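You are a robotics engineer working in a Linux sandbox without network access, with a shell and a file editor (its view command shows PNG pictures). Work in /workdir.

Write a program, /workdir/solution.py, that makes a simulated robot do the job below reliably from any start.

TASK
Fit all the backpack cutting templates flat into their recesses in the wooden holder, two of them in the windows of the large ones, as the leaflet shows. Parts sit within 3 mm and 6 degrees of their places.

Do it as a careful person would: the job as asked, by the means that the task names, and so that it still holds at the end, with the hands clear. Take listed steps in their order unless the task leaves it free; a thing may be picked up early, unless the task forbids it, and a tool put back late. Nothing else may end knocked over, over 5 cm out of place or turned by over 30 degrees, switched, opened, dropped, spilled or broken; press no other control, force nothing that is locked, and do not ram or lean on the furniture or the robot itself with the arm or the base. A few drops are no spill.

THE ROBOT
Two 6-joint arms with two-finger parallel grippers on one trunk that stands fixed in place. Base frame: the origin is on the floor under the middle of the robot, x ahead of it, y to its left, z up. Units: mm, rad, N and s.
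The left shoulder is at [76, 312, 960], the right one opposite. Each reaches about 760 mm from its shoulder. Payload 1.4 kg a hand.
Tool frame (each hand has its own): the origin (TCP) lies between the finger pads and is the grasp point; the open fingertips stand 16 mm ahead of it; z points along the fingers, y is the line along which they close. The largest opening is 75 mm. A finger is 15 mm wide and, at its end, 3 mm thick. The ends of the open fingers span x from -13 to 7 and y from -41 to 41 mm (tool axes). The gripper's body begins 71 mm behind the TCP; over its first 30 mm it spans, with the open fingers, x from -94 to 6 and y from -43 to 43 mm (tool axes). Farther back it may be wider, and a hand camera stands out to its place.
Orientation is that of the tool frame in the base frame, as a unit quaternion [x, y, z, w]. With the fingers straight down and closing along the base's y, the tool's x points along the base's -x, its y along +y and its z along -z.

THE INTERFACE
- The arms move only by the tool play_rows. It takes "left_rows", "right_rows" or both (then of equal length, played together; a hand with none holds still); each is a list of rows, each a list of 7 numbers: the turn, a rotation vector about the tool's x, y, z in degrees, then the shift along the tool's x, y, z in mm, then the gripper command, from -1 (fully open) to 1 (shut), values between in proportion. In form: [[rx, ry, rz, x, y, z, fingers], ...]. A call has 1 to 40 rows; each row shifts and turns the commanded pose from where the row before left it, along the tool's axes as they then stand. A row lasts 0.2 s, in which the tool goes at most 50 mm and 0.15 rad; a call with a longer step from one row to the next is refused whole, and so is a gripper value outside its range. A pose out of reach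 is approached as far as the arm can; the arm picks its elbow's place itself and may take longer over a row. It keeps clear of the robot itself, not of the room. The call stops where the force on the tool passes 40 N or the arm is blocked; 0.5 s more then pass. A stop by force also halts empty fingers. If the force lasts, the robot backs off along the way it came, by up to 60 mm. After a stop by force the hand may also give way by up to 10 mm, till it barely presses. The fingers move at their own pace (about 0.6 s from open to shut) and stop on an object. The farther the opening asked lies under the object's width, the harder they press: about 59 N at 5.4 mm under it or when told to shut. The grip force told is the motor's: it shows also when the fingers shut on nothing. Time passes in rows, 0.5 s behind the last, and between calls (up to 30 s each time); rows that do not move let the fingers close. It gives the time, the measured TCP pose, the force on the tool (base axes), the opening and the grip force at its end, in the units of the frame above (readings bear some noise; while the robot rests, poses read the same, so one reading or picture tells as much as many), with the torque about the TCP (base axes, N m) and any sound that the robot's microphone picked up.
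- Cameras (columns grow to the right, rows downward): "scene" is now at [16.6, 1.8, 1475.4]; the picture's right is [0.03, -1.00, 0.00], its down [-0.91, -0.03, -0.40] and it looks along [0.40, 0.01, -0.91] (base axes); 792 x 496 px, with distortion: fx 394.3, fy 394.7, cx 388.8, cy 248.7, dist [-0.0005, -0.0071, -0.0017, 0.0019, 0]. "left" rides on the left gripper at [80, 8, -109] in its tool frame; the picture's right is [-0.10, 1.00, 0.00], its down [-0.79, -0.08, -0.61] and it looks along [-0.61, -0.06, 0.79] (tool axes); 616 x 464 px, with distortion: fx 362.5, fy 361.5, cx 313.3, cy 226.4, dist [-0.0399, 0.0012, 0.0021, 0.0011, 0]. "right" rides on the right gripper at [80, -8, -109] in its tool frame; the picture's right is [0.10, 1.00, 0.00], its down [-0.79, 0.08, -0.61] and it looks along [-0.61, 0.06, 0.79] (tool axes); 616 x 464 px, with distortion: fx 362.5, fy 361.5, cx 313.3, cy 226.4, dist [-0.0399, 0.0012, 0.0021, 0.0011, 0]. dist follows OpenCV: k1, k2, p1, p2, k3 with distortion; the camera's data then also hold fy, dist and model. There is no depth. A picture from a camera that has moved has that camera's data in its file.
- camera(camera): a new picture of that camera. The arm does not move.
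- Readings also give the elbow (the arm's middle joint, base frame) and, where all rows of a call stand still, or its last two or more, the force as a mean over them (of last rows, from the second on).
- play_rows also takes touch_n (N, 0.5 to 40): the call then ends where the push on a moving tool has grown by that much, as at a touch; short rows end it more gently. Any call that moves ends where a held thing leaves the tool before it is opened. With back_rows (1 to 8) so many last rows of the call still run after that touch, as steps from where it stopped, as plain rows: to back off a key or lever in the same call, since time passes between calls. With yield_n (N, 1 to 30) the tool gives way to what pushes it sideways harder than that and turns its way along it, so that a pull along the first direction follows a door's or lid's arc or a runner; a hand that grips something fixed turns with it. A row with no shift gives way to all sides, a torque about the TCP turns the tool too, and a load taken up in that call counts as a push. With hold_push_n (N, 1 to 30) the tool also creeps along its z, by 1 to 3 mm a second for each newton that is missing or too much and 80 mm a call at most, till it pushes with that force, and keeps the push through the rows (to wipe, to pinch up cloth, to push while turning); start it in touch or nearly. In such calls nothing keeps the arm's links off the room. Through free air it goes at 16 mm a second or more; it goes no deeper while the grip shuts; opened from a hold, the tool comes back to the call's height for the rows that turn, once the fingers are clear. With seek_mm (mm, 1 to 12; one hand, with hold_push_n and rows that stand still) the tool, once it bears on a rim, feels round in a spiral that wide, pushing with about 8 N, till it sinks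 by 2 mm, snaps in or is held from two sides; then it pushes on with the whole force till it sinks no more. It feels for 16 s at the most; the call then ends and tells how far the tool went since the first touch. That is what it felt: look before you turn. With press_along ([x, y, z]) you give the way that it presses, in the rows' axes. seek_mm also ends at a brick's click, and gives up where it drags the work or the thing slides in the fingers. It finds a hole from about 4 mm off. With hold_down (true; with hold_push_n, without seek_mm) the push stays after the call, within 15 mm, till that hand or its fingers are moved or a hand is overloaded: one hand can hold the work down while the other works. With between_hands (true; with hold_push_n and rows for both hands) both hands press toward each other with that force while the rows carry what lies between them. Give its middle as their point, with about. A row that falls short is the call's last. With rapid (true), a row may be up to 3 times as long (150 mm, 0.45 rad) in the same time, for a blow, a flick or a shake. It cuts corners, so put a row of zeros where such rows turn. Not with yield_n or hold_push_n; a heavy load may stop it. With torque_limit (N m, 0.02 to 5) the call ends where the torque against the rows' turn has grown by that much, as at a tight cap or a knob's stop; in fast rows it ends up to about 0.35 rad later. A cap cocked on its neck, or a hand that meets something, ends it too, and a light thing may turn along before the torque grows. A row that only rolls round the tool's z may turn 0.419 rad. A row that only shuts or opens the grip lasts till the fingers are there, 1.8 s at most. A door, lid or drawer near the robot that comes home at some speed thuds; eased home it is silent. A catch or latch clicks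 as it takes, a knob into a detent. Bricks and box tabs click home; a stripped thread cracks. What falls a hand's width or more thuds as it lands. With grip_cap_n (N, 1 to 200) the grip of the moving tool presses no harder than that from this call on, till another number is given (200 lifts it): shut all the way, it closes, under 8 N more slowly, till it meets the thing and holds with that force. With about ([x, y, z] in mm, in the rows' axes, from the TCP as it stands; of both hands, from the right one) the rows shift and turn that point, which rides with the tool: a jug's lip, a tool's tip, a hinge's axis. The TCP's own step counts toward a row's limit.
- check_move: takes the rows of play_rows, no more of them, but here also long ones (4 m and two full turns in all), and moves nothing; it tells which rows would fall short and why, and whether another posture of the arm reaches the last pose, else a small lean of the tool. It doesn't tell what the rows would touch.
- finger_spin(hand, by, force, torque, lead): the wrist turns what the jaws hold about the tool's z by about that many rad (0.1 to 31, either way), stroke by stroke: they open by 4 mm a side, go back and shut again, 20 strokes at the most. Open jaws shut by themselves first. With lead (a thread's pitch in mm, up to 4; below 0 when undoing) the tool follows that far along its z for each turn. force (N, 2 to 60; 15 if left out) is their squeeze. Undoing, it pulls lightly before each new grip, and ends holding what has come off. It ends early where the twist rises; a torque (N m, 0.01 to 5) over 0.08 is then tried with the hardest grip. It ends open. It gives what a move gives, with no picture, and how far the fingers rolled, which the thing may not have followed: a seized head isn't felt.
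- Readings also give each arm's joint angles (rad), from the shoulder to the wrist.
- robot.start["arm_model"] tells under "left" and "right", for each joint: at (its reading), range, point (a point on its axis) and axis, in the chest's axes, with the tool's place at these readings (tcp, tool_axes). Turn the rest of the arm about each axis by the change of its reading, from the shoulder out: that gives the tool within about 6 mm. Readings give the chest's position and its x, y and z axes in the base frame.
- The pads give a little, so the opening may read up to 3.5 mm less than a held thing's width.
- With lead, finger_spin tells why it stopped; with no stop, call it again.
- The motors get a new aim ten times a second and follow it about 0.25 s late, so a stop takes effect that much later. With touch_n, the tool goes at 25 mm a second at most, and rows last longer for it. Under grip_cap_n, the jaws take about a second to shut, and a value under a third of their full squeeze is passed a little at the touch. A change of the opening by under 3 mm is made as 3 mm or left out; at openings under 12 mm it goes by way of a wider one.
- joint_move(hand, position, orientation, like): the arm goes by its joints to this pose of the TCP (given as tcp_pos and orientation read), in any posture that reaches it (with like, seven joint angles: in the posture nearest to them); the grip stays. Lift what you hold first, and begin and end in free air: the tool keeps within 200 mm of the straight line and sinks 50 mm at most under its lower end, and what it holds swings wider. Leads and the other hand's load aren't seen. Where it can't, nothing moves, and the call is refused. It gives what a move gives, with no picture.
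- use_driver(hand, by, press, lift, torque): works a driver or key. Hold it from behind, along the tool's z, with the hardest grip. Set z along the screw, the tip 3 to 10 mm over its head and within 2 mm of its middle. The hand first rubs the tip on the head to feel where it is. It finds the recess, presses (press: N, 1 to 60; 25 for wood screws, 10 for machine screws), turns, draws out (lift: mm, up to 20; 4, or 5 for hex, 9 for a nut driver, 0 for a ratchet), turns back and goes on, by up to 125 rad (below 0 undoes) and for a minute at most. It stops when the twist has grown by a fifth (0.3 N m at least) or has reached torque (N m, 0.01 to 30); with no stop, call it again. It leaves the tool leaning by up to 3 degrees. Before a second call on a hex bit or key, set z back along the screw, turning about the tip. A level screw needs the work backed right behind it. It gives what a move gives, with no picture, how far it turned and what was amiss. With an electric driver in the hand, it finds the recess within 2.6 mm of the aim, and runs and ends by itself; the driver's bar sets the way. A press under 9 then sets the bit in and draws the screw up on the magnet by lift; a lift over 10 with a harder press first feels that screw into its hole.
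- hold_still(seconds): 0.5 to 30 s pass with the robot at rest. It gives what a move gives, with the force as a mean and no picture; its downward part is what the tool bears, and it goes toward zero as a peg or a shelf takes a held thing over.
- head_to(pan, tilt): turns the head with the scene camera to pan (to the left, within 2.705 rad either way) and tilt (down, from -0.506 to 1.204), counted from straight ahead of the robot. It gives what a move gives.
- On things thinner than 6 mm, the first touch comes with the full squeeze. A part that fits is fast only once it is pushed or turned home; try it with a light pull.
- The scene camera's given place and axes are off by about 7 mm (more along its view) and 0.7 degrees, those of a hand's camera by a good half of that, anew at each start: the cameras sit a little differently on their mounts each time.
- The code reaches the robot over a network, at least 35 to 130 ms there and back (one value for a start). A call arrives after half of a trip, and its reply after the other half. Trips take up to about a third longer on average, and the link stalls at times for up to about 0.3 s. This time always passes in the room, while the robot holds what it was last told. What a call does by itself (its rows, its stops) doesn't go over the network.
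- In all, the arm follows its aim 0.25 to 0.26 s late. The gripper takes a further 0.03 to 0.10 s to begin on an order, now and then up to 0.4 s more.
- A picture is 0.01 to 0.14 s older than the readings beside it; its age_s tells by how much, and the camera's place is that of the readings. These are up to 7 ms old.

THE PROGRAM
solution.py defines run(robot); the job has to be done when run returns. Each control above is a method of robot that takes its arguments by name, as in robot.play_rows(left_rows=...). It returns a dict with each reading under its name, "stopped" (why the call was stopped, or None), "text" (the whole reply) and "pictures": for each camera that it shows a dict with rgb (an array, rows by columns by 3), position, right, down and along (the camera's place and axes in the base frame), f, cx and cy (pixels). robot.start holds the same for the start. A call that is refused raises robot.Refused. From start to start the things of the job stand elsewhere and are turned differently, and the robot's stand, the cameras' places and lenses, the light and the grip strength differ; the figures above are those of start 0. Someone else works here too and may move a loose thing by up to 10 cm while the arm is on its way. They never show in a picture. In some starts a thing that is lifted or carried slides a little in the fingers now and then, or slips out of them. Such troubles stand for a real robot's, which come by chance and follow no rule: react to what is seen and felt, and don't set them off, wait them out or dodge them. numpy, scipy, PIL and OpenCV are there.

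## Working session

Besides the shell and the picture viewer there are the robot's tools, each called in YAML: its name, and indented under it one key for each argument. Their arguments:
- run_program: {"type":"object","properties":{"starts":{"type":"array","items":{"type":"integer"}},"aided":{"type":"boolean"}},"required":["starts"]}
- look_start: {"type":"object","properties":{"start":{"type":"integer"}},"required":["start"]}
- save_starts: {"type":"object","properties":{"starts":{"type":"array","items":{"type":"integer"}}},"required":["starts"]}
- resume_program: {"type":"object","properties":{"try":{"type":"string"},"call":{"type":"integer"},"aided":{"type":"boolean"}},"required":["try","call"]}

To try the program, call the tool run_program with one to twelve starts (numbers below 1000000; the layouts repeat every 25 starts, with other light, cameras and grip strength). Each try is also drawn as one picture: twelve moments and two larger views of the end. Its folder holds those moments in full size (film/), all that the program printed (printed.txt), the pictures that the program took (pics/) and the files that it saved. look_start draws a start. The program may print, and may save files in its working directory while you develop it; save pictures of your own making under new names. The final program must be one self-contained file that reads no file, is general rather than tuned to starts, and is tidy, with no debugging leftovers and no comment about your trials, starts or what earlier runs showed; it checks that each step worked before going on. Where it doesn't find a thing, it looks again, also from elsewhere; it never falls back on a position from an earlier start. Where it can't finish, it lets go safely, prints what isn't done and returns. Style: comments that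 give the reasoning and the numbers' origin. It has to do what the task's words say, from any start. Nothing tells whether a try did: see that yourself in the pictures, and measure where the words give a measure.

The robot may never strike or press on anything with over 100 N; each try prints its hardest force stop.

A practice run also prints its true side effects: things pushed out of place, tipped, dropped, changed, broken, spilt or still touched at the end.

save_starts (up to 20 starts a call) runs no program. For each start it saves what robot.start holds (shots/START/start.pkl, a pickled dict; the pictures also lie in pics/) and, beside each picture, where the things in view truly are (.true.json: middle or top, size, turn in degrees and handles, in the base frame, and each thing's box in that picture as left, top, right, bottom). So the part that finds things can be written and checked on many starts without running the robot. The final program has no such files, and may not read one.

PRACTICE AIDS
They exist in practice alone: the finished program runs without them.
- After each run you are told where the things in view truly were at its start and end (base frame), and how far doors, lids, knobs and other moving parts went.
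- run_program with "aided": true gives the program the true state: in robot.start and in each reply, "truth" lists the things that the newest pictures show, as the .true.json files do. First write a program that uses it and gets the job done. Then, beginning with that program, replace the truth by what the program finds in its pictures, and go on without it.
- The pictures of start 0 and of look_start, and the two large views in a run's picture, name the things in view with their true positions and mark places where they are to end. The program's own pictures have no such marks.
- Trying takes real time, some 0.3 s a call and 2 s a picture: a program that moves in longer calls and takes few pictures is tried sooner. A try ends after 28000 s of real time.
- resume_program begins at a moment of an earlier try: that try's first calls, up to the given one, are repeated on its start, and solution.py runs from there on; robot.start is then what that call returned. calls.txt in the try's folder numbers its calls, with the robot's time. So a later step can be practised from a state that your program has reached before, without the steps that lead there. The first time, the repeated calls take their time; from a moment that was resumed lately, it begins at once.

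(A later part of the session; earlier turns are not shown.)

```bash
cd /workdir; cat src/p1_math.py src/p2_shapes.py
```

```text
"""Fit the eleven backpack templates into the wooden holder, in the order of the leaflet.

Lengths are mm and angles rad. A pose is a 4x4 matrix; most helpers also take stacks of them.
"""
import cv2
import numpy as np
from scipy.spatial import ConvexHull
from scipy.spatial.transform import Rotation

DEG = np.pi / 180
RNG = np.random.default_rng(1)


# ---------------------------------------------------------------------------------------- poses

def rot(axis, angle):
    angle = np.asarray(angle, float)
    T = np.zeros(angle.shape + (4, 4))
    i, j = (axis + 1) % 3, (axis + 2) % 3
    T[..., axis, axis] = T[..., 3, 3] = 1
    T[..., i, i] = T[..., j, j] = np.cos(angle)
    T[..., j, i] = np.sin(angle)
    T[..., i, j] = -np.sin(angle)
    return T


def shift(*p):
    p = np.asarray(p[0], float) if len(p) == 1 else np.stack(np.broadcast_arrays(*p), -1)
    T = np.zeros(p.shape[:-1] + (4, 4)) + np.eye(4)
    T[..., :3, 3] = p
    return T


def transposed(M):
    return np.swapaxes(M, -1, -2)


def inv(T):
    out = np.zeros_like(T)
    out[..., :3, :3] = transposed(T[..., :3, :3])
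    out[..., :3, 3:] = -out[..., :3, :3] @ T[..., :3, 3:]
    out[..., 3, 3] = 1
    return out


def to_pose(v):
    """Shift and rotation vector (six numbers) as a pose."""
    v = np.asarray(v, float)
    T = shift(v[..., :3])
    T[..., :3, :3] = Rotation.from_rotvec(v[..., 3:].reshape(-1, 3)).as_matrix().reshape(v.shape[:-1] + (3, 3))
    return T


def to_six(T):
    turn = Rotation.from_matrix(T[..., :3, :3].reshape(-1, 3, 3)).as_rotvec().reshape(T.shape[:-2] + (3,))
    return np.concatenate([T[..., :3, 3], turn], -1)


def carry(T, points):
    return np.asarray(points, float) @ transposed(T[..., :3, :3]) + T[..., None, :3, 3]


def norm(v):
    return np.linalg.norm(v, axis=-1)


def unit(v):
    return v / (norm(v)[..., None] + 1e-9)


def at_height(xy, z):
    return np.concatenate([xy, np.zeros(xy.shape[:-1] + (1,)) + z], -1)


def heading(T):
    return np.arctan2(T[..., 1, 0] - T[..., 0, 1], T[..., 0, 0] + T[..., 1, 1])


def lean(T):
    """Angle between a pose's z and the vertical."""
    return np.arccos(np.clip(T[..., 2, 2], -1, 1))


def spread(mm, degrees):
    """Standard deviations of a pose's six numbers; each argument is one value or three."""
    return np.r_[np.ones(3) * mm, np.ones(3) * degrees * DEG]


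def grid(*axes):
    return np.stack(np.meshgrid(*axes, indexing="ij"), -1).reshape(-1, len(axes))


# ----------------------------------------------------------------------------------- kinematics
# Link lengths and joint ranges are those of robot.start["arm_model"]. The third reading of each
# arm is a fixed joint and is left out. The right arm (side -1) mirrors the left (side +1).

JOINT_LOW = np.array([-2.583, -1.536, 0.035, -1.536, 0.035, -2.059])
JOINT_HIGH = np.array([3.019, 2.059, 3.054, 1.536, 3.107, 2.059])
UPPER_ARM, FOREARM, WRIST_DROP = 264.0, np.array([245.0, 0.0, 60.0]), 74.0
WRIST_TO_TCP = np.array([-44.0, 0.0, -166.35])
STRAIGHT_ELBOW = np.arctan2(FOREARM[2], FOREARM[0])
DOWN = rot(1, np.pi)   # the tool with its fingers straight down and its camera on the robot's side


def shoulder(side):
    return np.array([60.0, 300.0 * side, 960.0])


def forward(side, q):
    quarter = np.pi / 2
    return (shift(shoulder(side)) @ rot(2, -side * q[..., 0]) @ shift(20, 0, 0) @ rot(1, q[..., 1])
            @ shift(0, 0, UPPER_ARM) @ rot(1, q[..., 2] - quarter) @ shift(FOREARM)
            @ rot(1, q[..., 3] - quarter) @ shift(0, 0, -WRIST_DROP) @ rot(0, side * (q[..., 4] - quarter))
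            @ rot(2, side * q[..., 5]) @ shift(WRIST_TO_TCP) @ rot(1, np.pi))


def backward(side, T):
    """Joint angles (elbow up) for tool poses. Out of reach, the elbow comes out straight."""
    flange = T @ rot(1, np.pi)
    wrist = flange[..., :3, 3] - flange[..., :3, :3] @ WRIST_TO_TCP - shoulder(side)
    azimuth = np.arctan2(wrist[..., 1], wrist[..., 0])
    R = rot(2, -azimuth) @ flange
    pitch = np.arctan2(R[..., 0, 2], R[..., 2, 2])
    swing = -np.arcsin(np.clip(R[..., 1, 2], -1, 1))
    roll = np.arctan2(R[..., 1, 0], R[..., 1, 1])
    out = norm(wrist[..., :2]) - 20 + WRIST_DROP * np.sin(pitch)
    up = wrist[..., 2] + WRIST_DROP * np.cos(pitch)
    fore = norm(FOREARM)
    bend = np.arccos(np.clip((out ** 2 + up ** 2 - UPPER_ARM ** 2 - fore ** 2) / (2 * UPPER_ARM * fore), -1, 1))
    lift = np.arctan2(out, up) - np.arctan2(fore * np.sin(bend), UPPER_ARM + fore * np.cos(bend))
    elbow = bend + STRAIGHT_ELBOW
    return np.stack([-side * azimuth, lift, elbow, pitch + np.pi - lift - elbow,
                     side * swing + np.pi / 2, side * roll], -1)


def slack(q):
    """How far in rad joint angles are from any limit. Within 0.25 rad of straight, the elbow adds no reach."""
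    return np.minimum(np.minimum(q - JOINT_LOW, JOINT_HIGH - q).min(-1), (q[..., 2] - STRAIGHT_ELBOW - 0.25) / 2)

# --------------------------------------------------------------------------------------- shapes
# All sizes were measured in close pictures of the set. An outline is a list of corners
# (x, y, radius), counter-clockwise. The holder's frame has its origin in the middle of its top
# face, x along its length and y toward the row of tall recesses.

PLATE, KNOB_TOP, KNOB_RADIUS = 6.0, 24.0, 6.0   # the recesses are as deep as a plate is thick
GAP = 0.72                                      # between a template and the wall of its recess
STITCH_INSET = 3.0
HOLDER_SIZE, HOLDER_HEIGHT = np.array([352.0, 176.0]), 18.0
BOARD_SIZE, BOARD_HEIGHT = np.array([800.0, 220.0]), 18.0        # the cutting board under the holder
LEAFLET_SIZE, LEAFLET_LEAN = np.array([420.0, 297.0]), 27 * DEG  # it stands behind the board, leaning back

# What a point of a model looks like across its edge.
FALLING, ANY_STEP, LIGHT_LINE, DARK_LINE = range(4)
WHITE, BLACK = "white", "black"


class Outline:
    """A convex polygon with rounded corners."""

    def __init__(self, corners, grow=0.0):
        corners = np.array(corners, float)
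        self.along = unit(np.roll(corners[:, :2], -1, 0) - corners[:, :2])
        self.out = np.c_[self.along[:, 1], -self.along[:, 0]]
        before = np.roll(self.out, 1, 0)
        mitre = (before + self.out) / (1 + (before * self.out).sum(1))[:, None]
        self.radius = np.maximum(corners[:, 2] + grow, 0.01)
        self.centre = corners[:, :2] + (grow - self.radius)[:, None] * mitre
        fine, normal = self.sample(1.5)
        self.normals, first = np.unique(normal.round(3), axis=0, return_index=True)
        self.limits = (fine[first] * self.normals).sum(1)

    def sample(self, step):
        """Evenly spaced points on the outline and their outward normals."""
        angle = np.unwrap(np.arctan2(*np.r_[self.out[-1:], self.out].T[::-1]))
        ends = np.c_[angle[:-1], angle[1:]]
        sides = ((np.roll(self.centre, -1, 0) - self.centre) * self.along).sum(1)
        run = np.r_[0, np.cumsum(np.c_[self.radius * np.diff(angle), np.maximum(sides, 1e-6)].ravel())]
        count = max(8, round(run[-1] / step))
        s = (np.arange(count) + 0.5) * run[-1] / count
        piece = np.searchsorted(run, s) - 1
        i, straight = piece // 2, piece % 2
        a = np.interp(s, run, np.r_[ends.ravel(), angle[-1]])
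        normal = np.c_[np.cos(a), np.sin(a)]
        slide = straight * (s - run[piece])
        return self.centre[i] + self.radius[i, None] * normal + slide[:, None] * self.along[i], normal

    def outside(self, xy):
        """Distance from the outline, below zero inside it."""
        return (xy @ self.normals.T - self.limits).max(-1)


def rectangle(size, radius):
    return Outline([(x * size[0] / 2, y * size[1] / 2, radius) for x, y in ((-1, -1), (1, -1), (1, 1), (-1, 1))])


def moved(corners, dx, dy):
    return [(x + dx, y + dy, r) for x, y, r in corners]


def mirrored(corners):
    return [(-x, y, r) for x, y, r in corners[::-1]]


def tangents(normal):
    return at_height(np.stack([-normal[..., 1], normal[..., 0]], -1), 0)


def joined(count, pieces):
    """Stack pieces (points, directions, kind, weights) of an edge model for `count` poses."""
    sizes = [p[0].shape[-2] for p in pieces]
    points, directions = (np.concatenate([np.broadcast_to(p[k], (count, n, 3)) for p, n in zip(pieces, sizes)], 1)
                          for k in (0, 1))
    weights = np.concatenate([np.broadcast_to(p[3], (count, n)) for p, n in zip(pieces, sizes)], 1)
    return points, directions, np.repeat([p[2] for p in pieces], sizes), weights.astype(float)


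class Template:
    """One template. Its frame lies on its underside, with z along the knob."""

    def __init__(self, name, colour, corners, knob, slot, window=None, turns=1, stitch=LIGHT_LINE, host=None):
        self.name, self.colour, self.turns, self.stitch_kind, self.host = name, colour, turns, stitch, host
        self.corners = moved(corners, -knob[0], -knob[1])
        self.outline = Outline(self.corners)
        self.stitch = Outline(self.corners, -STITCH_INSET)
        self.window = window and Outline(moved(window, -knob[0], -knob[1]), GAP)
        self.seat = shift(slot[0] + knob[0], slot[1] + knob[1], -PLATE)
        self.recess = Outline(moved(corners, *slot), GAP)
        xy = grid(*[np.arange(-80, 80, 3.0) + 1.5] * 2)
        self.face = xy[self.covers(xy)]
        self.middle = np.r_[self.face.mean(0), PLATE / 2]
        xy = grid(*[np.arange(-80, 80, np.sqrt(len(self.face) / 10))] * 2)
        xy = xy[self.covers(xy, -0.3)]
        self.inner = at_height(xy, 1 + (PLATE - 2) * (np.arange(len(xy)) % 2)[:, None])
        self.rim = self.outline.sample(3)[0]
        self.size = norm(self.rim - self.middle[:2]).max()
        ring = KNOB_RADIUS * rot(2, np.arange(12) * np.pi / 6)[:, :2, 0]
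        self.plate_points = np.r_[at_height(self.rim, 0), at_height(self.rim, PLATE)]
        self.knob_points = np.concatenate([at_height(ring, z) for z in (PLATE, 12, 18, KNOB_TOP)])
        self.points = np.r_[self.plate_points, self.knob_points]
        self.hull = ConvexHull(self.points)
        self.samples, self.grasps = {}, None
        self.pose = None      # where it was last seen or put, in the world; None while it is lost
        self.hints = []       # places where it may be, each as (merit, point)
        self.failures = []    # tool poses with which it could not be taken or seated
        self.seated = False

    def place(self, pose):
        return carry(pose, self.middle[None])[0]

    def covers(self, xy, margin=0.0):
        inside = self.outline.outside(xy) < margin
        return inside & (self.window.outside(xy) > -margin) if self.window else inside

    def attitudes(self, count):
        """Random ways to lie other than flat: leaning on an edge, or toppled onto a face of the hull."""
        a, b, c = np.moveaxis(self.points[self.hull.simplices], 1, 0)
        normals = self.hull.equations[:, :3]
        area = norm(np.cross(b - a, c - a)) * (normals[:, 2] > -0.9)
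        toppled = normals[RNG.choice(len(area), count // 2, p=area / area.sum())]
        tilt = np.r_[np.arccos(-toppled[:, 2]), RNG.uniform(8, 65, count // 2) * DEG]
        toward = np.r_[np.arctan2(toppled[:, 1], toppled[:, 0]), RNG.uniform(0, 2 * np.pi, count // 2)]
        return RNG.permutation(rot(2, RNG.uniform(0, 2 * np.pi, len(tilt))) @ rot(1, tilt) @ rot(2, -toward))

    def edges(self, eye, step, upper=1.0, lower=1.0):
        """The edges that show from each of the points `eye`, given in the template's frame.

        `upper` and `lower` weigh the plate's two rims against the stitching and the knob.
        """
        if step not in self.samples:
            spacing = step * np.sqrt(self.size / 30)
            rims = [self.outline.sample(spacing)]
            if self.window:
                xy, normal = self.window.sample(spacing)
                rims.append((xy, -normal))
            ring = rot(2, np.linspace(0, 2 * np.pi, max(8, round(38 / step)), endpoint=False))[:, :2, 0]
            self.samples[step] = [np.concatenate(a) for a in zip(*rims)], self.stitch.sample(spacing), ring
        (rim, out), (seam, seam_out), ring = self.samples[step]
        height = eye[:, 2:]
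        facing = ((eye[:, None, :2] - rim) * out).sum(-1) > 0
        above, below = height > PLATE, height < 0
        across = tangents(unit(eye[:, None, :2]))[..., :2] * KNOB_RADIUS
        levels = np.arange(PLATE + 4, KNOB_TOP - 1, step)[:, None]
        flanks = np.concatenate([at_height(s * across + 0 * levels, levels) for s in (1, -1)], 1)
        # An edge against the background always shows; one between two faces only in some light.
        points, directions, kinds, weights = joined(len(eye), [
            (at_height(rim, PLATE), tangents(out), ANY_STEP, upper * np.where(above & facing, 0.3, above | facing)),
            (at_height(rim, 0), tangents(out), ANY_STEP, lower * np.where(below & facing, 0.3, below | facing)),
            (at_height(seam, PLATE), tangents(seam_out), self.stitch_kind, unit(eye)[:, 2:] > 0.25),
            (at_height(ring * KNOB_RADIUS, KNOB_TOP - 0.2), tangents(ring), ANY_STEP,
             0.6 * ((height > KNOB_TOP) | (eye[:, :2] @ ring.T > 0))),
            (flanks, np.array([0, 0, 1.0]), ANY_STEP, 0.6 * (np.abs(unit(eye)[:, 2:]) < 0.9))])
        sight = unit(eye[:, None] - points)
        on_knob = points[..., 2] > PLATE + 1
        nearest = -(points[..., :2] * sight[..., :2]).sum(-1) / (norm(sight[..., :2]) ** 2 + 1e-6)
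        nearest = np.clip(nearest, 0, (KNOB_TOP + 1 - points[..., 2]) / np.maximum(sight[..., 2], 1e-3))
        passing = points + nearest[..., None] * sight
        behind_knob = ~on_knob & (norm(passing[..., :2]) < KNOB_RADIUS + 1) & (passing[..., 2] > PLATE - 1)
        weights[behind_knob] = 0
        if (height < PLATE).any():
            down = (PLATE / 2 - points[..., 2]) / np.minimum(sight[..., 2], -1e-3)
            crossing = (points + down[..., None] * sight)[on_knob][:, :2]
            weights[on_knob] *= ~self.covers(crossing, 1.5)
        return points, directions, kinds, weights

    def top_edges(self, eye, step):
        """What shows of a template that is sunk in its recess."""
        return self.edges(eye, step, lower=0)

    def marks(self, eye, step):
        """Stitching and knob, which tell a template from an empty recess of its shape."""
        return self.edges(eye, step, upper=0, lower=0)


def make_templates():
    """The set, in the order of the leaflet. A colour is a hue in degrees and a strength, see CHROMA."""
    gusset = [(-18, -45, 3), (18, -45, 3), (18, 45, 3), (-18, 24.5, 8)]
    strap = [(-11, -50, 3), (2, -50, 3), (11, 34, 3), (-11, 50, 3)]
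    patch = [(0, -19, 3.5), (19, 0, 3.5), (0, 19, 3.5), (-19, 0, 3.5)]
    pocket = [(-25, -20, 3), (25, -20, 3), (25, 20, 15), (-25, 20, 15)]
    front = Template("front panel", (173, 0.3), [(-39, -52, 10), (39, -52, 10), (31, 52, 20), (-31, 52, 20)],
                     (0, 26), (48, 26), window=moved(pocket, 0, -19))
    back = Template("back panel", (-114, 0.27), [(-39, -52, 3), (39, -52, 3), (39, 52, 26), (-39, 52, 26)],
                    (0, -20), (-48, 26), window=moved(patch, 0, 22))
    return [
        front, back,
        Template("lash patch", WHITE, patch, (0, 0), (-48, 48), turns=4, stitch=DARK_LINE, host=back),
        Template("front pocket", (83, 0.65), pocket, (0, 0), (48, 7), stitch=DARK_LINE, host=front),
        Template("left gusset", (65, 0.7), gusset, (0, -6), (-115, 26)),
        Template("right gusset", (-38, 0.22), mirrored(gusset), (0, -6), (115, 26)),
        Template("left strap", (36, 0.62), strap, (-1, 10), (-154, 26)),
        Template("right strap", (-153, 0.5), mirrored(strap), (1, 10), (154, 26)),
        Template("handle", BLACK, [(-26, -11, 2), (26, -11, 2), (36, 0, 2), (26, 11, 2), (-26, 11, 2),
                                          (-36, 0, 2)], (0, 0), (110, -58), turns=2),
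        Template("side pocket", (3, 0.22), [(-17, -17, 8), (17, -17, 8), (22, 17, 2), (-22, 17, 2)],
                 (0, 0), (-105, -58), stitch=DARK_LINE),
        Template("bag floor", (54, 0.3), [(-39, -19, 14), (39, -19, 14), (39, 19, 3), (-39, 19, 3)],
                 (0, 0), (0, -58))]


class Holder:
    """The holder's edges, and points on its light top and in its dark recesses."""

    def __init__(self, templates):
        self.outline, self.templates = rectangle(HOLDER_SIZE, 6), templates
        self.cut = [t for t in templates if not t.host]
        xy = grid(np.arange(-173, 174, 7.2), np.arange(-84, 85, 7.0))
        distance = np.min([t.recess.outside(xy) for t in self.cut], 0)
        clear = np.abs(distance) > 1.5
        self.face, self.shade = at_height(xy[clear], 0), np.sign(distance[clear])
        self.pose = None

    def edges(self, eye, step):
        xy, out = self.outline.sample(step)
        facing = ((eye[:, None, :2] - xy) * out).sum(-1) > 0
        pieces = [(at_height(xy, 0), tangents(out), ANY_STEP, np.where(facing, 0.3, 0.7))]
        for t in self.cut:
            xy, out = t.recess.sample(step)
            wall_hidden = ((eye[:, None, :2] - xy) * out).sum(-1) > 0
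            pieces.append((at_height(xy, 0), tangents(out), FALLING, np.where(wall_hidden, 1.0, 0.5)))
        return joined(len(eye), pieces)


def sheet_edges(size):
    """The outline of a light rectangle on a darker ground."""
    xy, out = rectangle(size, 1).sample(8)
    return lambda eye, step: joined(len(eye), [(at_height(xy, 0), tangents(-out), FALLING, 1)])


# One finger in the tool frame, with y counted from its pad. The first list follows its outline
# as the hand camera sees it; the others are hulls of its lower and upper half.
FINGER_OUTLINE = np.array([(7.2, 22.15, -46.3), (7.0, 7.45, -10.5), (7.1, 2.53, 16.8), (6.4, 0.07, 16.2),
                           (-3.8, 0.1, 16.3), (-16.4, 0, 1.5), (-41.5, 1.6, -26.5)])
FINGER_WAIST = [(x, y, -10.5) for x in (7, -28) for y in (0, 7.5)]
FINGER_HULLS = [np.array(FINGER_WAIST + [(x, y, 16.5) for x in (7, -4.2) for y in (0, 2.6)]),
                np.array(FINGER_WAIST + [(7, 22.5, -46), (7, 25.5, -56), (7, 25, -66), (7, 0, -66), (-56, 0, -36),
                                         (-94, 0, -53), (-94, 25, -60)])]


def both_fingers(points, opening):
    return [(points + [0, opening / 2, 0]) * [1, side, 1] for side in (1, -1)]


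def finger_edges(opening):
    pieces = []
    for line in both_fingers(FINGER_OUTLINE, opening):
        for a, b, count in zip(line, line[1:], (24, 14, 2, 5, 10, 14)):
            pieces.append((np.linspace(a, b, count + 2)[1:-1], unit(b - a), ANY_STEP, 1))
    return lambda eye, step: joined(len(eye), pieces)
```

```bash
cd /workdir; cat src/p3_vision.py src/p4_room.py
```

```text
# --------------------------------------------------------------------------------------- vision

def sample(image, uv):
    """Interpolated values of an image at any array of pixel positions, zero outside it."""
    flat = uv.reshape(-1, 2).astype("f4")
    rows = np.r_[flat, np.zeros((-len(flat) % 2048, 2), "f4")].reshape(-1, 2048, 2)
    values = cv2.remap(image, rows, None, cv2.INTER_LINEAR)
    return values.reshape((-1,) + image.shape[2:])[:len(flat)].reshape(uv.shape[:-1] + image.shape[2:])


def blur(image, sigma):
    return cv2.GaussianBlur(image.astype("f4"), (0, 0), sigma)


def disc(diameter):
    return cv2.getStructuringElement(cv2.MORPH_ELLIPSE, (int(diameter) | 1,) * 2)


class View:
    """A picture, with a mask of the pixels that nothing known hides."""

    def __init__(self, picture, thinnest=5):
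        self.picture, self.rgb = picture, picture["rgb"]
        # On a log scale an edge is as strong in shadow as in light; the 30 keeps grain out of black.
        self.log = np.log(blur(self.rgb, 0.6) + 30)
        # The board's grid and the stitching are thin light lines; steps are sought with them wiped out.
        self.solid = cv2.morphologyEx(self.log, cv2.MORPH_OPEN, disc(thinnest))
        dx, dy = (cv2.Sobel(self.solid, -1, *order) for order in ((1, 0), (0, 1)))
        xx, xy, yy = (blur(m.sum(2), 1.0) for m in (dx * dx, dx * dy, dy * dy))
        self.grain = np.stack([xx - yy, 2 * xy], -1) / (xx + yy + 1e-6)[..., None]
        self.contrast = np.sqrt((xx + yy) / 3) / 4
        self.free = np.ones(self.rgb.shape[:2], "f4")
        self.pose = shift(picture["position"])
        axes = np.stack([picture["right"], picture["down"], picture["along"]], 1)
        self.pose[:3, :3] = Rotation.from_matrix(axes).as_matrix()

    def project(self, points):
        """Pixels of points in the camera's frame. Points behind it land far outside the picture."""
        p = self.picture
        depth = np.maximum(points[..., 2], 1)
        x, y = np.clip(points[..., 0] / depth, -2, 2), np.clip(points[..., 1] / depth, -2, 2)
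        x = np.where(depth > 1, x, 2)
        k1, k2, p1, p2, k3 = p.get("dist", (0,) * 5)
        r2 = np.minimum(x * x + y * y, 2.5)
        radial = 1 + r2 * (k1 + r2 * (k2 + r2 * k3))
        return np.stack([p["f"] * (x * radial + 2 * p1 * x * y + p2 * (r2 + 2 * x * x)) + p["cx"],
                         p.get("fy", p["f"]) * (y * radial + p1 * (r2 + 2 * y * y) + 2 * p2 * x * y) + p["cy"]], -1)

    def pixels(self, world_points):
        return self.project(carry(inv(self.pose), world_points))

    def ray(self, uv):
        """The direction in the world that a pixel looks along."""
        p = self.picture
        ray = np.r_[(uv - [p["cx"], p["cy"]]) / p["f"], 1]
        ray[:2] += (uv - self.project(100 * ray)) / p["f"]
        return self.pose[:3, :3] @ ray

    def hide(self, points, margin=2):
        """Mask the hull of points given in the camera's frame."""
        points = points[points[:, 2] > 10]
        if len(points) > 2:
            hull = cv2.convexHull(self.project(points).round().astype("i4"))
            cv2.fillConvexPoly(self.free, hull, 0)
            cv2.polylines(self.free, [hull], True, 0, 2 * margin)

    def measure(self, T, edges, reach, step):
        """For poses T of a model in the camera's frame, seek each edge point within `reach` pixels.

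        Gives the offsets found, how clear each edge is (0 to 1), the points' weights, and the
        derivative of the offsets by a small move of the model in its own frame.
        """
        points, directions, kinds, weights = edges(inv(T)[:, :3, 3], step)
        seen = carry(T, points)
        uv = self.project(seen)
        directions = directions @ transposed(T[:, :3, :3])
        along = unit(self.project(seen + 0.1 * directions) - uv)
        weights = weights * np.sqrt(1.001 - (directions * unit(seen)).sum(-1) ** 2)   # foreshortening
        across = np.stack([-along[..., 1], along[..., 0]], -1)
        hidden = np.minimum(sample(self.free, uv + 2 * across), sample(self.free, uv - 2 * across)) < 0.99
        live = (weights > 0) & ~hidden
        offset, clear = np.zeros(live.shape), np.zeros(live.shape)
        if live.any():
            offset[live], clear[live] = self.seek_edges(uv[live], across[live], (kinds + 0 * live)[live], reach)
        depth = np.maximum(seen[..., 2:], 10)
        gradient = np.concatenate([across, -(across * seen[..., :2]).sum(-1, keepdims=True) / depth], -1)
        gradient = gradient * self.picture["f"] / depth @ T[:, :3, :3]
        slope = np.concatenate([gradient, np.cross(points, gradient)], -1)
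        return offset, clear, weights * live, slope, weights.sum(1)

    def seek_edges(self, uv, across, kinds, reach):
        steps = np.arange(-reach - 3, reach + 4, dtype="f4")
        line = uv.astype("f4")[:, None] + across.astype("f4")[:, None] * steps[:, None]
        solid = kinds <= ANY_STEP
        colour = np.empty(line.shape[:2] + (3,), "f4")
        for which, image in ((solid, self.solid), (~solid, self.log)):
            if which.any():
                colour[which] = sample(image, line[which])
        grey = (colour[..., 0] + colour[..., 1] + colour[..., 2]) / 3
        response = grey[:, 3:-1] - grey[:, 1:-3]
        pick = kinds == ANY_STEP
        change = colour[pick, 3:-1] - colour[pick, 1:-3]
        response[pick] = np.sqrt(np.einsum("ijk,ijk->ij", change, change) / 3)
        for kind, sign in ((LIGHT_LINE, 1), (DARK_LINE, -1)):
            g = sign * grey[kinds == kind]
            rise, fall = g[:, 2:-2] - g[:, :-4], g[:, 2:-2] - g[:, 4:]
            response[kinds == kind] = np.minimum((rise + fall) / 2, 3 * np.maximum(np.minimum(rise, fall), 0) + 0.03)
        steps, middle = steps[3:-3], response[:, 1:-1]
        peak = (middle >= response[:, :-2]) & (middle > response[:, 2:]) & (sample(self.free, line[:, 3:-3]) > 0.99)
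        # Beyond about 6 % of contrast, nearness counts for more than strength.
        merit = np.maximum(middle, 0) * peak
        merit = merit / (merit + 0.06) * np.exp(-0.5 * (steps / reach) ** 2)
        best, rows = merit.argmax(1), np.arange(len(uv))
        a, b, c = (response[rows, best + k] for k in range(3))
        offset = steps[best] + np.clip(0.5 * (a - c) / np.minimum(a - 2 * b + c, -1e-6), -0.5, 0.5)
        # A step counts only if it runs the model's way: `grain` holds its doubled angle.
        doubled = np.stack([across[:, 0] ** 2 - across[:, 1] ** 2, 2 * across[:, 0] * across[:, 1]], -1)
        parallel = (sample(self.grain, uv + offset[:, None] * across) * doubled).sum(1)
        parallel = np.where(solid, np.clip((parallel - 0.7 + 0.1 * reach) / 0.25, 0, 1), 1)
        return offset, np.clip((b - 0.015) / 0.05, 0, 1) * parallel * (merit.max(1) > 0)

    def score(self, T, edges, step, tolerance=0.7):
        """The share of a model's visible edges that lie where they belong, and the share that is visible."""
        offset, clear, weights, _, whole = self.measure(T, edges, 3, step)
        hits = weights * clear * np.exp(-0.5 * (offset / tolerance) ** 2)
        return hits.sum(1) / (0.9 * weights.sum(1) + 0.1 * whole + 1), weights.mean(1)

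    def fit(self, T, edges, reaches, step, prior, anchor=None):
        """Draw poses T onto the picture's edges; `prior` is the inverse covariance about `anchor`."""
        anchor = T if anchor is None else anchor
        for reach in reaches:
            offset, clear, weights, slope, _ = self.measure(T, edges, reach, step)
            pull = (to_six(inv(anchor) @ T) @ prior)[..., None]
            move, noise = np.zeros((len(T), 6, 1)), 0.25 * reach
            for _ in range(3):
                miss = (offset - (slope @ move)[..., 0]) / noise
                weighted = transposed(slope * (weights * clear / (1 + miss ** 2) ** 2 / noise ** 2 / 2)[..., None])
                move = np.linalg.solve(weighted @ slope + prior, weighted @ offset[..., None] - pull)
            T = T @ to_pose(move[..., 0])
        return T

    def sift(self, guesses, anchors, edges, prior, reaches, step, judge):
        """Fit many guesses coarsely: the poses, and what `judge` makes of their scores."""
        poses, merits = [], []
        for i in range(0, len(guesses), 200):
            poses.append(self.fit(guesses[i:i + 200], edges, reaches, step, prior, anchors[i:i + 200]))
            merits.append(judge(poses[-1], *self.score(poses[-1], edges, step, 1.2)))
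        return np.concatenate(poses), np.concatenate(merits)

    def best_fit(self, guesses, edges, prior, anchor=None, step=1.5, judge=lambda T, share, visible: share):
        """Fit many guesses coarsely and the best few finely: the best pose and its score."""
        anchors = guesses if anchor is None else np.broadcast_to(anchor, guesses.shape)
        for keep, reaches, spacing in ((40, (8, 8, 6, 4), 3 * step), (6, (5, 4, 3), 2 * step)):
            if len(guesses) > keep:
                guesses, merits = self.sift(guesses, anchors, edges, prior, reaches, spacing, judge)
                order = np.argsort(-merits)[:keep]
                guesses, anchors = guesses[order], anchors[order]
        T = self.fit(guesses, edges, (4, 3, 2, 2), step, prior, anchors)
        scores = judge(T, *self.score(T, edges, step))
        best = scores.argmax()
        return T[best], scores[best]

    def refit(self, edges, expected, possible, count, step=1.5):
        """Fit a model whose pose in the world is roughly known; `possible` are samples of what it may be."""
        camera = inv(self.pose)
        prior = np.linalg.inv(np.cov(to_six(inv(expected) @ possible).T))
        T, score = self.best_fit(camera @ np.r_[expected[None], possible[:count]], edges, prior, camera @ expected, step)
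        return self.pose @ T, score


def firm(deviations):
    return np.diag(np.asarray(deviations, float) ** -2)


def scatter(count, mm, degrees):
    """Random small moves."""
    return to_pose(RNG.normal(size=(count, 6)) * spread(np.array(mm), np.array(degrees)))


def find_mount(view, nominal, opening):
    """The camera's true place on the hand, from the outline of the open fingers."""
    # The mounts scatter by 2 mm sideways, 4 mm along the view and 0.2 degrees.
    steps = np.arange(-6, 7, 2.0)
    guesses = inv(nominal @ shift(grid(steps, steps, np.arange(-12, 13, 4.0))))
    T, score = view.best_fit(guesses, finger_edges(opening), firm(spread(4, 0.2)), inv(nominal))
    return inv(T), score


def holder_likeness(view, holder, T):
    """For poses T in the camera's frame, the correlation of the picture with the holder's pattern."""
    grey, out = blur(view.log.mean(2), 1.0), []
    for i in range(0, len(T), 1000):
        uv = view.project(carry(T[i:i + 1000], holder.face))
        weight = (sample(view.free, uv) > 0.99) + 1e-6
        share = weight.mean(1)
        weight /= weight.sum(1, keepdims=True)
        a, b = (v - (weight * v).sum(1, keepdims=True) for v in (sample(grey, uv), holder.shade))
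        out.append((weight * a * b).sum(1) * np.minimum(1, share / 0.3)
                   / np.sqrt(((weight * a * a).sum(1) + 0.01) * ((weight * b * b).sum(1) + 0.01)))
    return np.concatenate(out)


def search_holder(view, holder, guesses, jitter):
    """Breed the likeliest of many rough poses; `jitter` holds typical errors of theirs."""
    for scale in (0.5, 0.35, 0.25, 0.15, 0.1, 0):
        guesses = guesses[np.argsort(-holder_likeness(view, holder, guesses))[:50]]
        if scale:
            guesses = np.r_[guesses, np.repeat(guesses, 20, 0) @ to_pose(scale * RNG.permutation(jitter)[:1000])]
    return guesses[:24]



# ------------------------------------------------------------------------------------ the room

def hull_cloud(corners, spacing):
    """Points on the surface of a convex body, about `spacing` apart."""
    corners = np.array(corners, float)
    points = []
    for a, b, c in corners[ConvexHull(corners).simplices]:
        n = int(max(norm(b - a), norm(c - a), norm(c - b)) / spacing) + 1
        points += [a + (b - a) * i / n + (c - a) * j / n for i in range(n + 1) for j in range(n + 1 - i)]
    points = np.r_[corners, points]
    first = np.unique((points / spacing).round(), axis=0, return_index=True)[1]
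    return points[np.union1d(first, np.arange(len(corners)))]


TIP_CLOUD, ROOT_CLOUD = hull_cloud(FINGER_HULLS[0], 5), hull_cloud(FINGER_HULLS[1], 14)
# The gripper's body, the camera, and the wrist's motors.
BODY_CLOUD = np.concatenate([hull_cloud(grid(*box), 30) for box in (
    ((-94, 7), (-43, 43), (-101, -62)), ((72, 106), (-22, 22), (-136, -100)), ((-85, 0), (-42, 42), (-270, -101)))])


def hand_clouds(opening):
    """Points on the ends of the fingers, and on the rest of the hand."""
    roots = both_fingers(ROOT_CLOUD[ROOT_CLOUD[:, 2] < -12], opening)
    return np.concatenate(both_fingers(TIP_CLOUD, opening)), np.concatenate(roots + [BODY_CLOUD])


class Room:
    """Height maps of the work place.

    `ground` is table, board and holder, `footing` the part of it that surely bears a thing, and
    `near` and `far` are all that stands in the way, widened by 2 and by 10 mm.
    """

    CELL, ORIGIN, SHAPE = 2.0, np.array([0.0, -1000.0]), (600, 1000)

    def __init__(self, holder, board, leaflet, templates):
        self.cells = self.ORIGIN + self.CELL * grid(*map(np.arange, self.SHAPE)).reshape(self.SHAPE + (2,))
        self.board, self.leaflet, self.table = board, leaflet, board[2, 3] - BOARD_HEIGHT
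        self.levels = holder.pose[2, 3], board[2, 3], self.table
        self.ground = np.full(self.SHAPE, self.table, "f4")
        self.ground[(np.abs(self.local(board)) < BOARD_SIZE / 2).all(-1)] = board[2, 3]
        xy = self.local(holder.pose)
        on_holder = (np.abs(xy) < HOLDER_SIZE / 2).all(-1)
        self.ground[on_holder] = holder.pose[2, 3]
        footing, things = self.ground.copy(), self.ground.copy()
        for t in holder.templates:
            if not t.seated:
                footing[on_holder] -= PLATE * (t.recess.outside(xy[on_holder]) < 0)
        # The leaflet is known only from the scene camera, so it gets a margin of 15 to 20 mm.
        x, y = np.moveaxis(self.local(leaflet) + [0, 20], -1, 0)
        behind = (np.abs(x) < LEAFLET_SIZE[0] / 2 + 15) & (y > 0)
        things[behind] = np.maximum(things[behind], self.table + np.minimum(y[behind] / np.tan(LEAFLET_LEAN), 300))
        for t in templates:
            if t.pose is not None:
                body = carry(t.pose, np.r_[t.points, at_height(t.face, PLATE), [(0, 0, KNOB_TOP)]])
                np.maximum.at(things, self.index(body), body[:, 2])
        self.footing = cv2.erode(footing, disc(3))
        self.near, self.far = cv2.dilate(things, disc(3)), cv2.dilate(things, disc(11))
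        xy = grid(np.arange(-450, 451, 10.0), np.arange(-140, 141, 10.0))
        around = carry(board, at_height(xy, 0))
        self.plain = around[self.far[self.index(around)] < board[2, 3] + 1]

    def local(self, pose):
        return (self.cells - pose[:2, 3]) @ pose[:2, :2]

    def index(self, points):
        cell = np.clip(((points[..., :2] - self.ORIGIN) / self.CELL).round().astype(int), 0, np.array(self.SHAPE) - 1)
        return cell[..., 0], cell[..., 1]

    def height(self, points):
        return self.ground[self.index(points)]

    def may_lie(self, point):
        """Whether a point is on the table within a hand's length of the board, and not on the leaflet."""
        x, y, _ = carry(inv(self.board), point[None])[0]
        aside, behind, _ = carry(inv(self.leaflet), point[None])[0]
        return abs(x) < 620 and -200 < y < 260 and (behind < 0 or abs(aside) > LEAFLET_SIZE[0] / 2 + 10)

    def above(self, poses, cloud, heights):
        points = carry(poses, cloud)
        return (points[..., 2] - heights[self.index(points)]).min(-1)

    def clearance(self, tools, opening):
        """Free height under the ends of the fingers, and under the rest of the hand."""
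        tips, rest = hand_clouds(opening)
        return self.above(tools, tips, self.near), self.above(tools, rest, self.far)

    def way_out(self, t):
        """The shortest step that draws a template clear of the board, which has a gap under its edges."""
        plate = carry(inv(self.board) @ t.pose, t.plate_points)
        low = plate[plate[:, 2] < -BOARD_HEIGHT / 2, :2]
        ways = rot(2, np.arange(4) * np.pi / 2)[:, :2, 0]
        steps = (np.abs(ways) @ BOARD_SIZE / 2 + 8 - low @ ways.T).max(0, initial=0)
        return self.board[:3, :2] @ ways[steps.argmin()] * min(steps.min(), t.size)

    def resting_places(self, t, attitude):
        """Poses in this attitude that board or holder bear safely, with 10 mm free all round."""
        x, y, turn = grid(np.arange(-380, 381, 12.0), np.arange(-95, 96, 12.0), np.arange(0, 360, 15) * DEG).T
        body = np.r_[t.plate_points[::3], at_height(t.face[::3], 0), t.knob_points[::3]]
        body = carry(attitude, body)
        poses = self.board @ shift(x, y, 0) @ rot(2, turn)
        cells = self.index(carry(poses, body))
        level = self.far[cells].max(1)
        borne = self.footing[cells] > level[:, None] - 1
        good = borne.all(1)
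        if lean(attitude) == 0:
            # A flat plate may bridge and overhang, if it is borne on every side of its middle.
            sides = (body - t.middle) @ rot(2, np.arange(8) * np.pi / 4)[:, :3, 0].T > 0.3 * t.size
            good |= (borne.astype("f4") @ sides > 1).all(1)
        good &= level > self.table + 1
        return shift(0, 0, level[good] - self.board[2, 3] - body[:, 2].min()) @ poses[good] @ attitude
```

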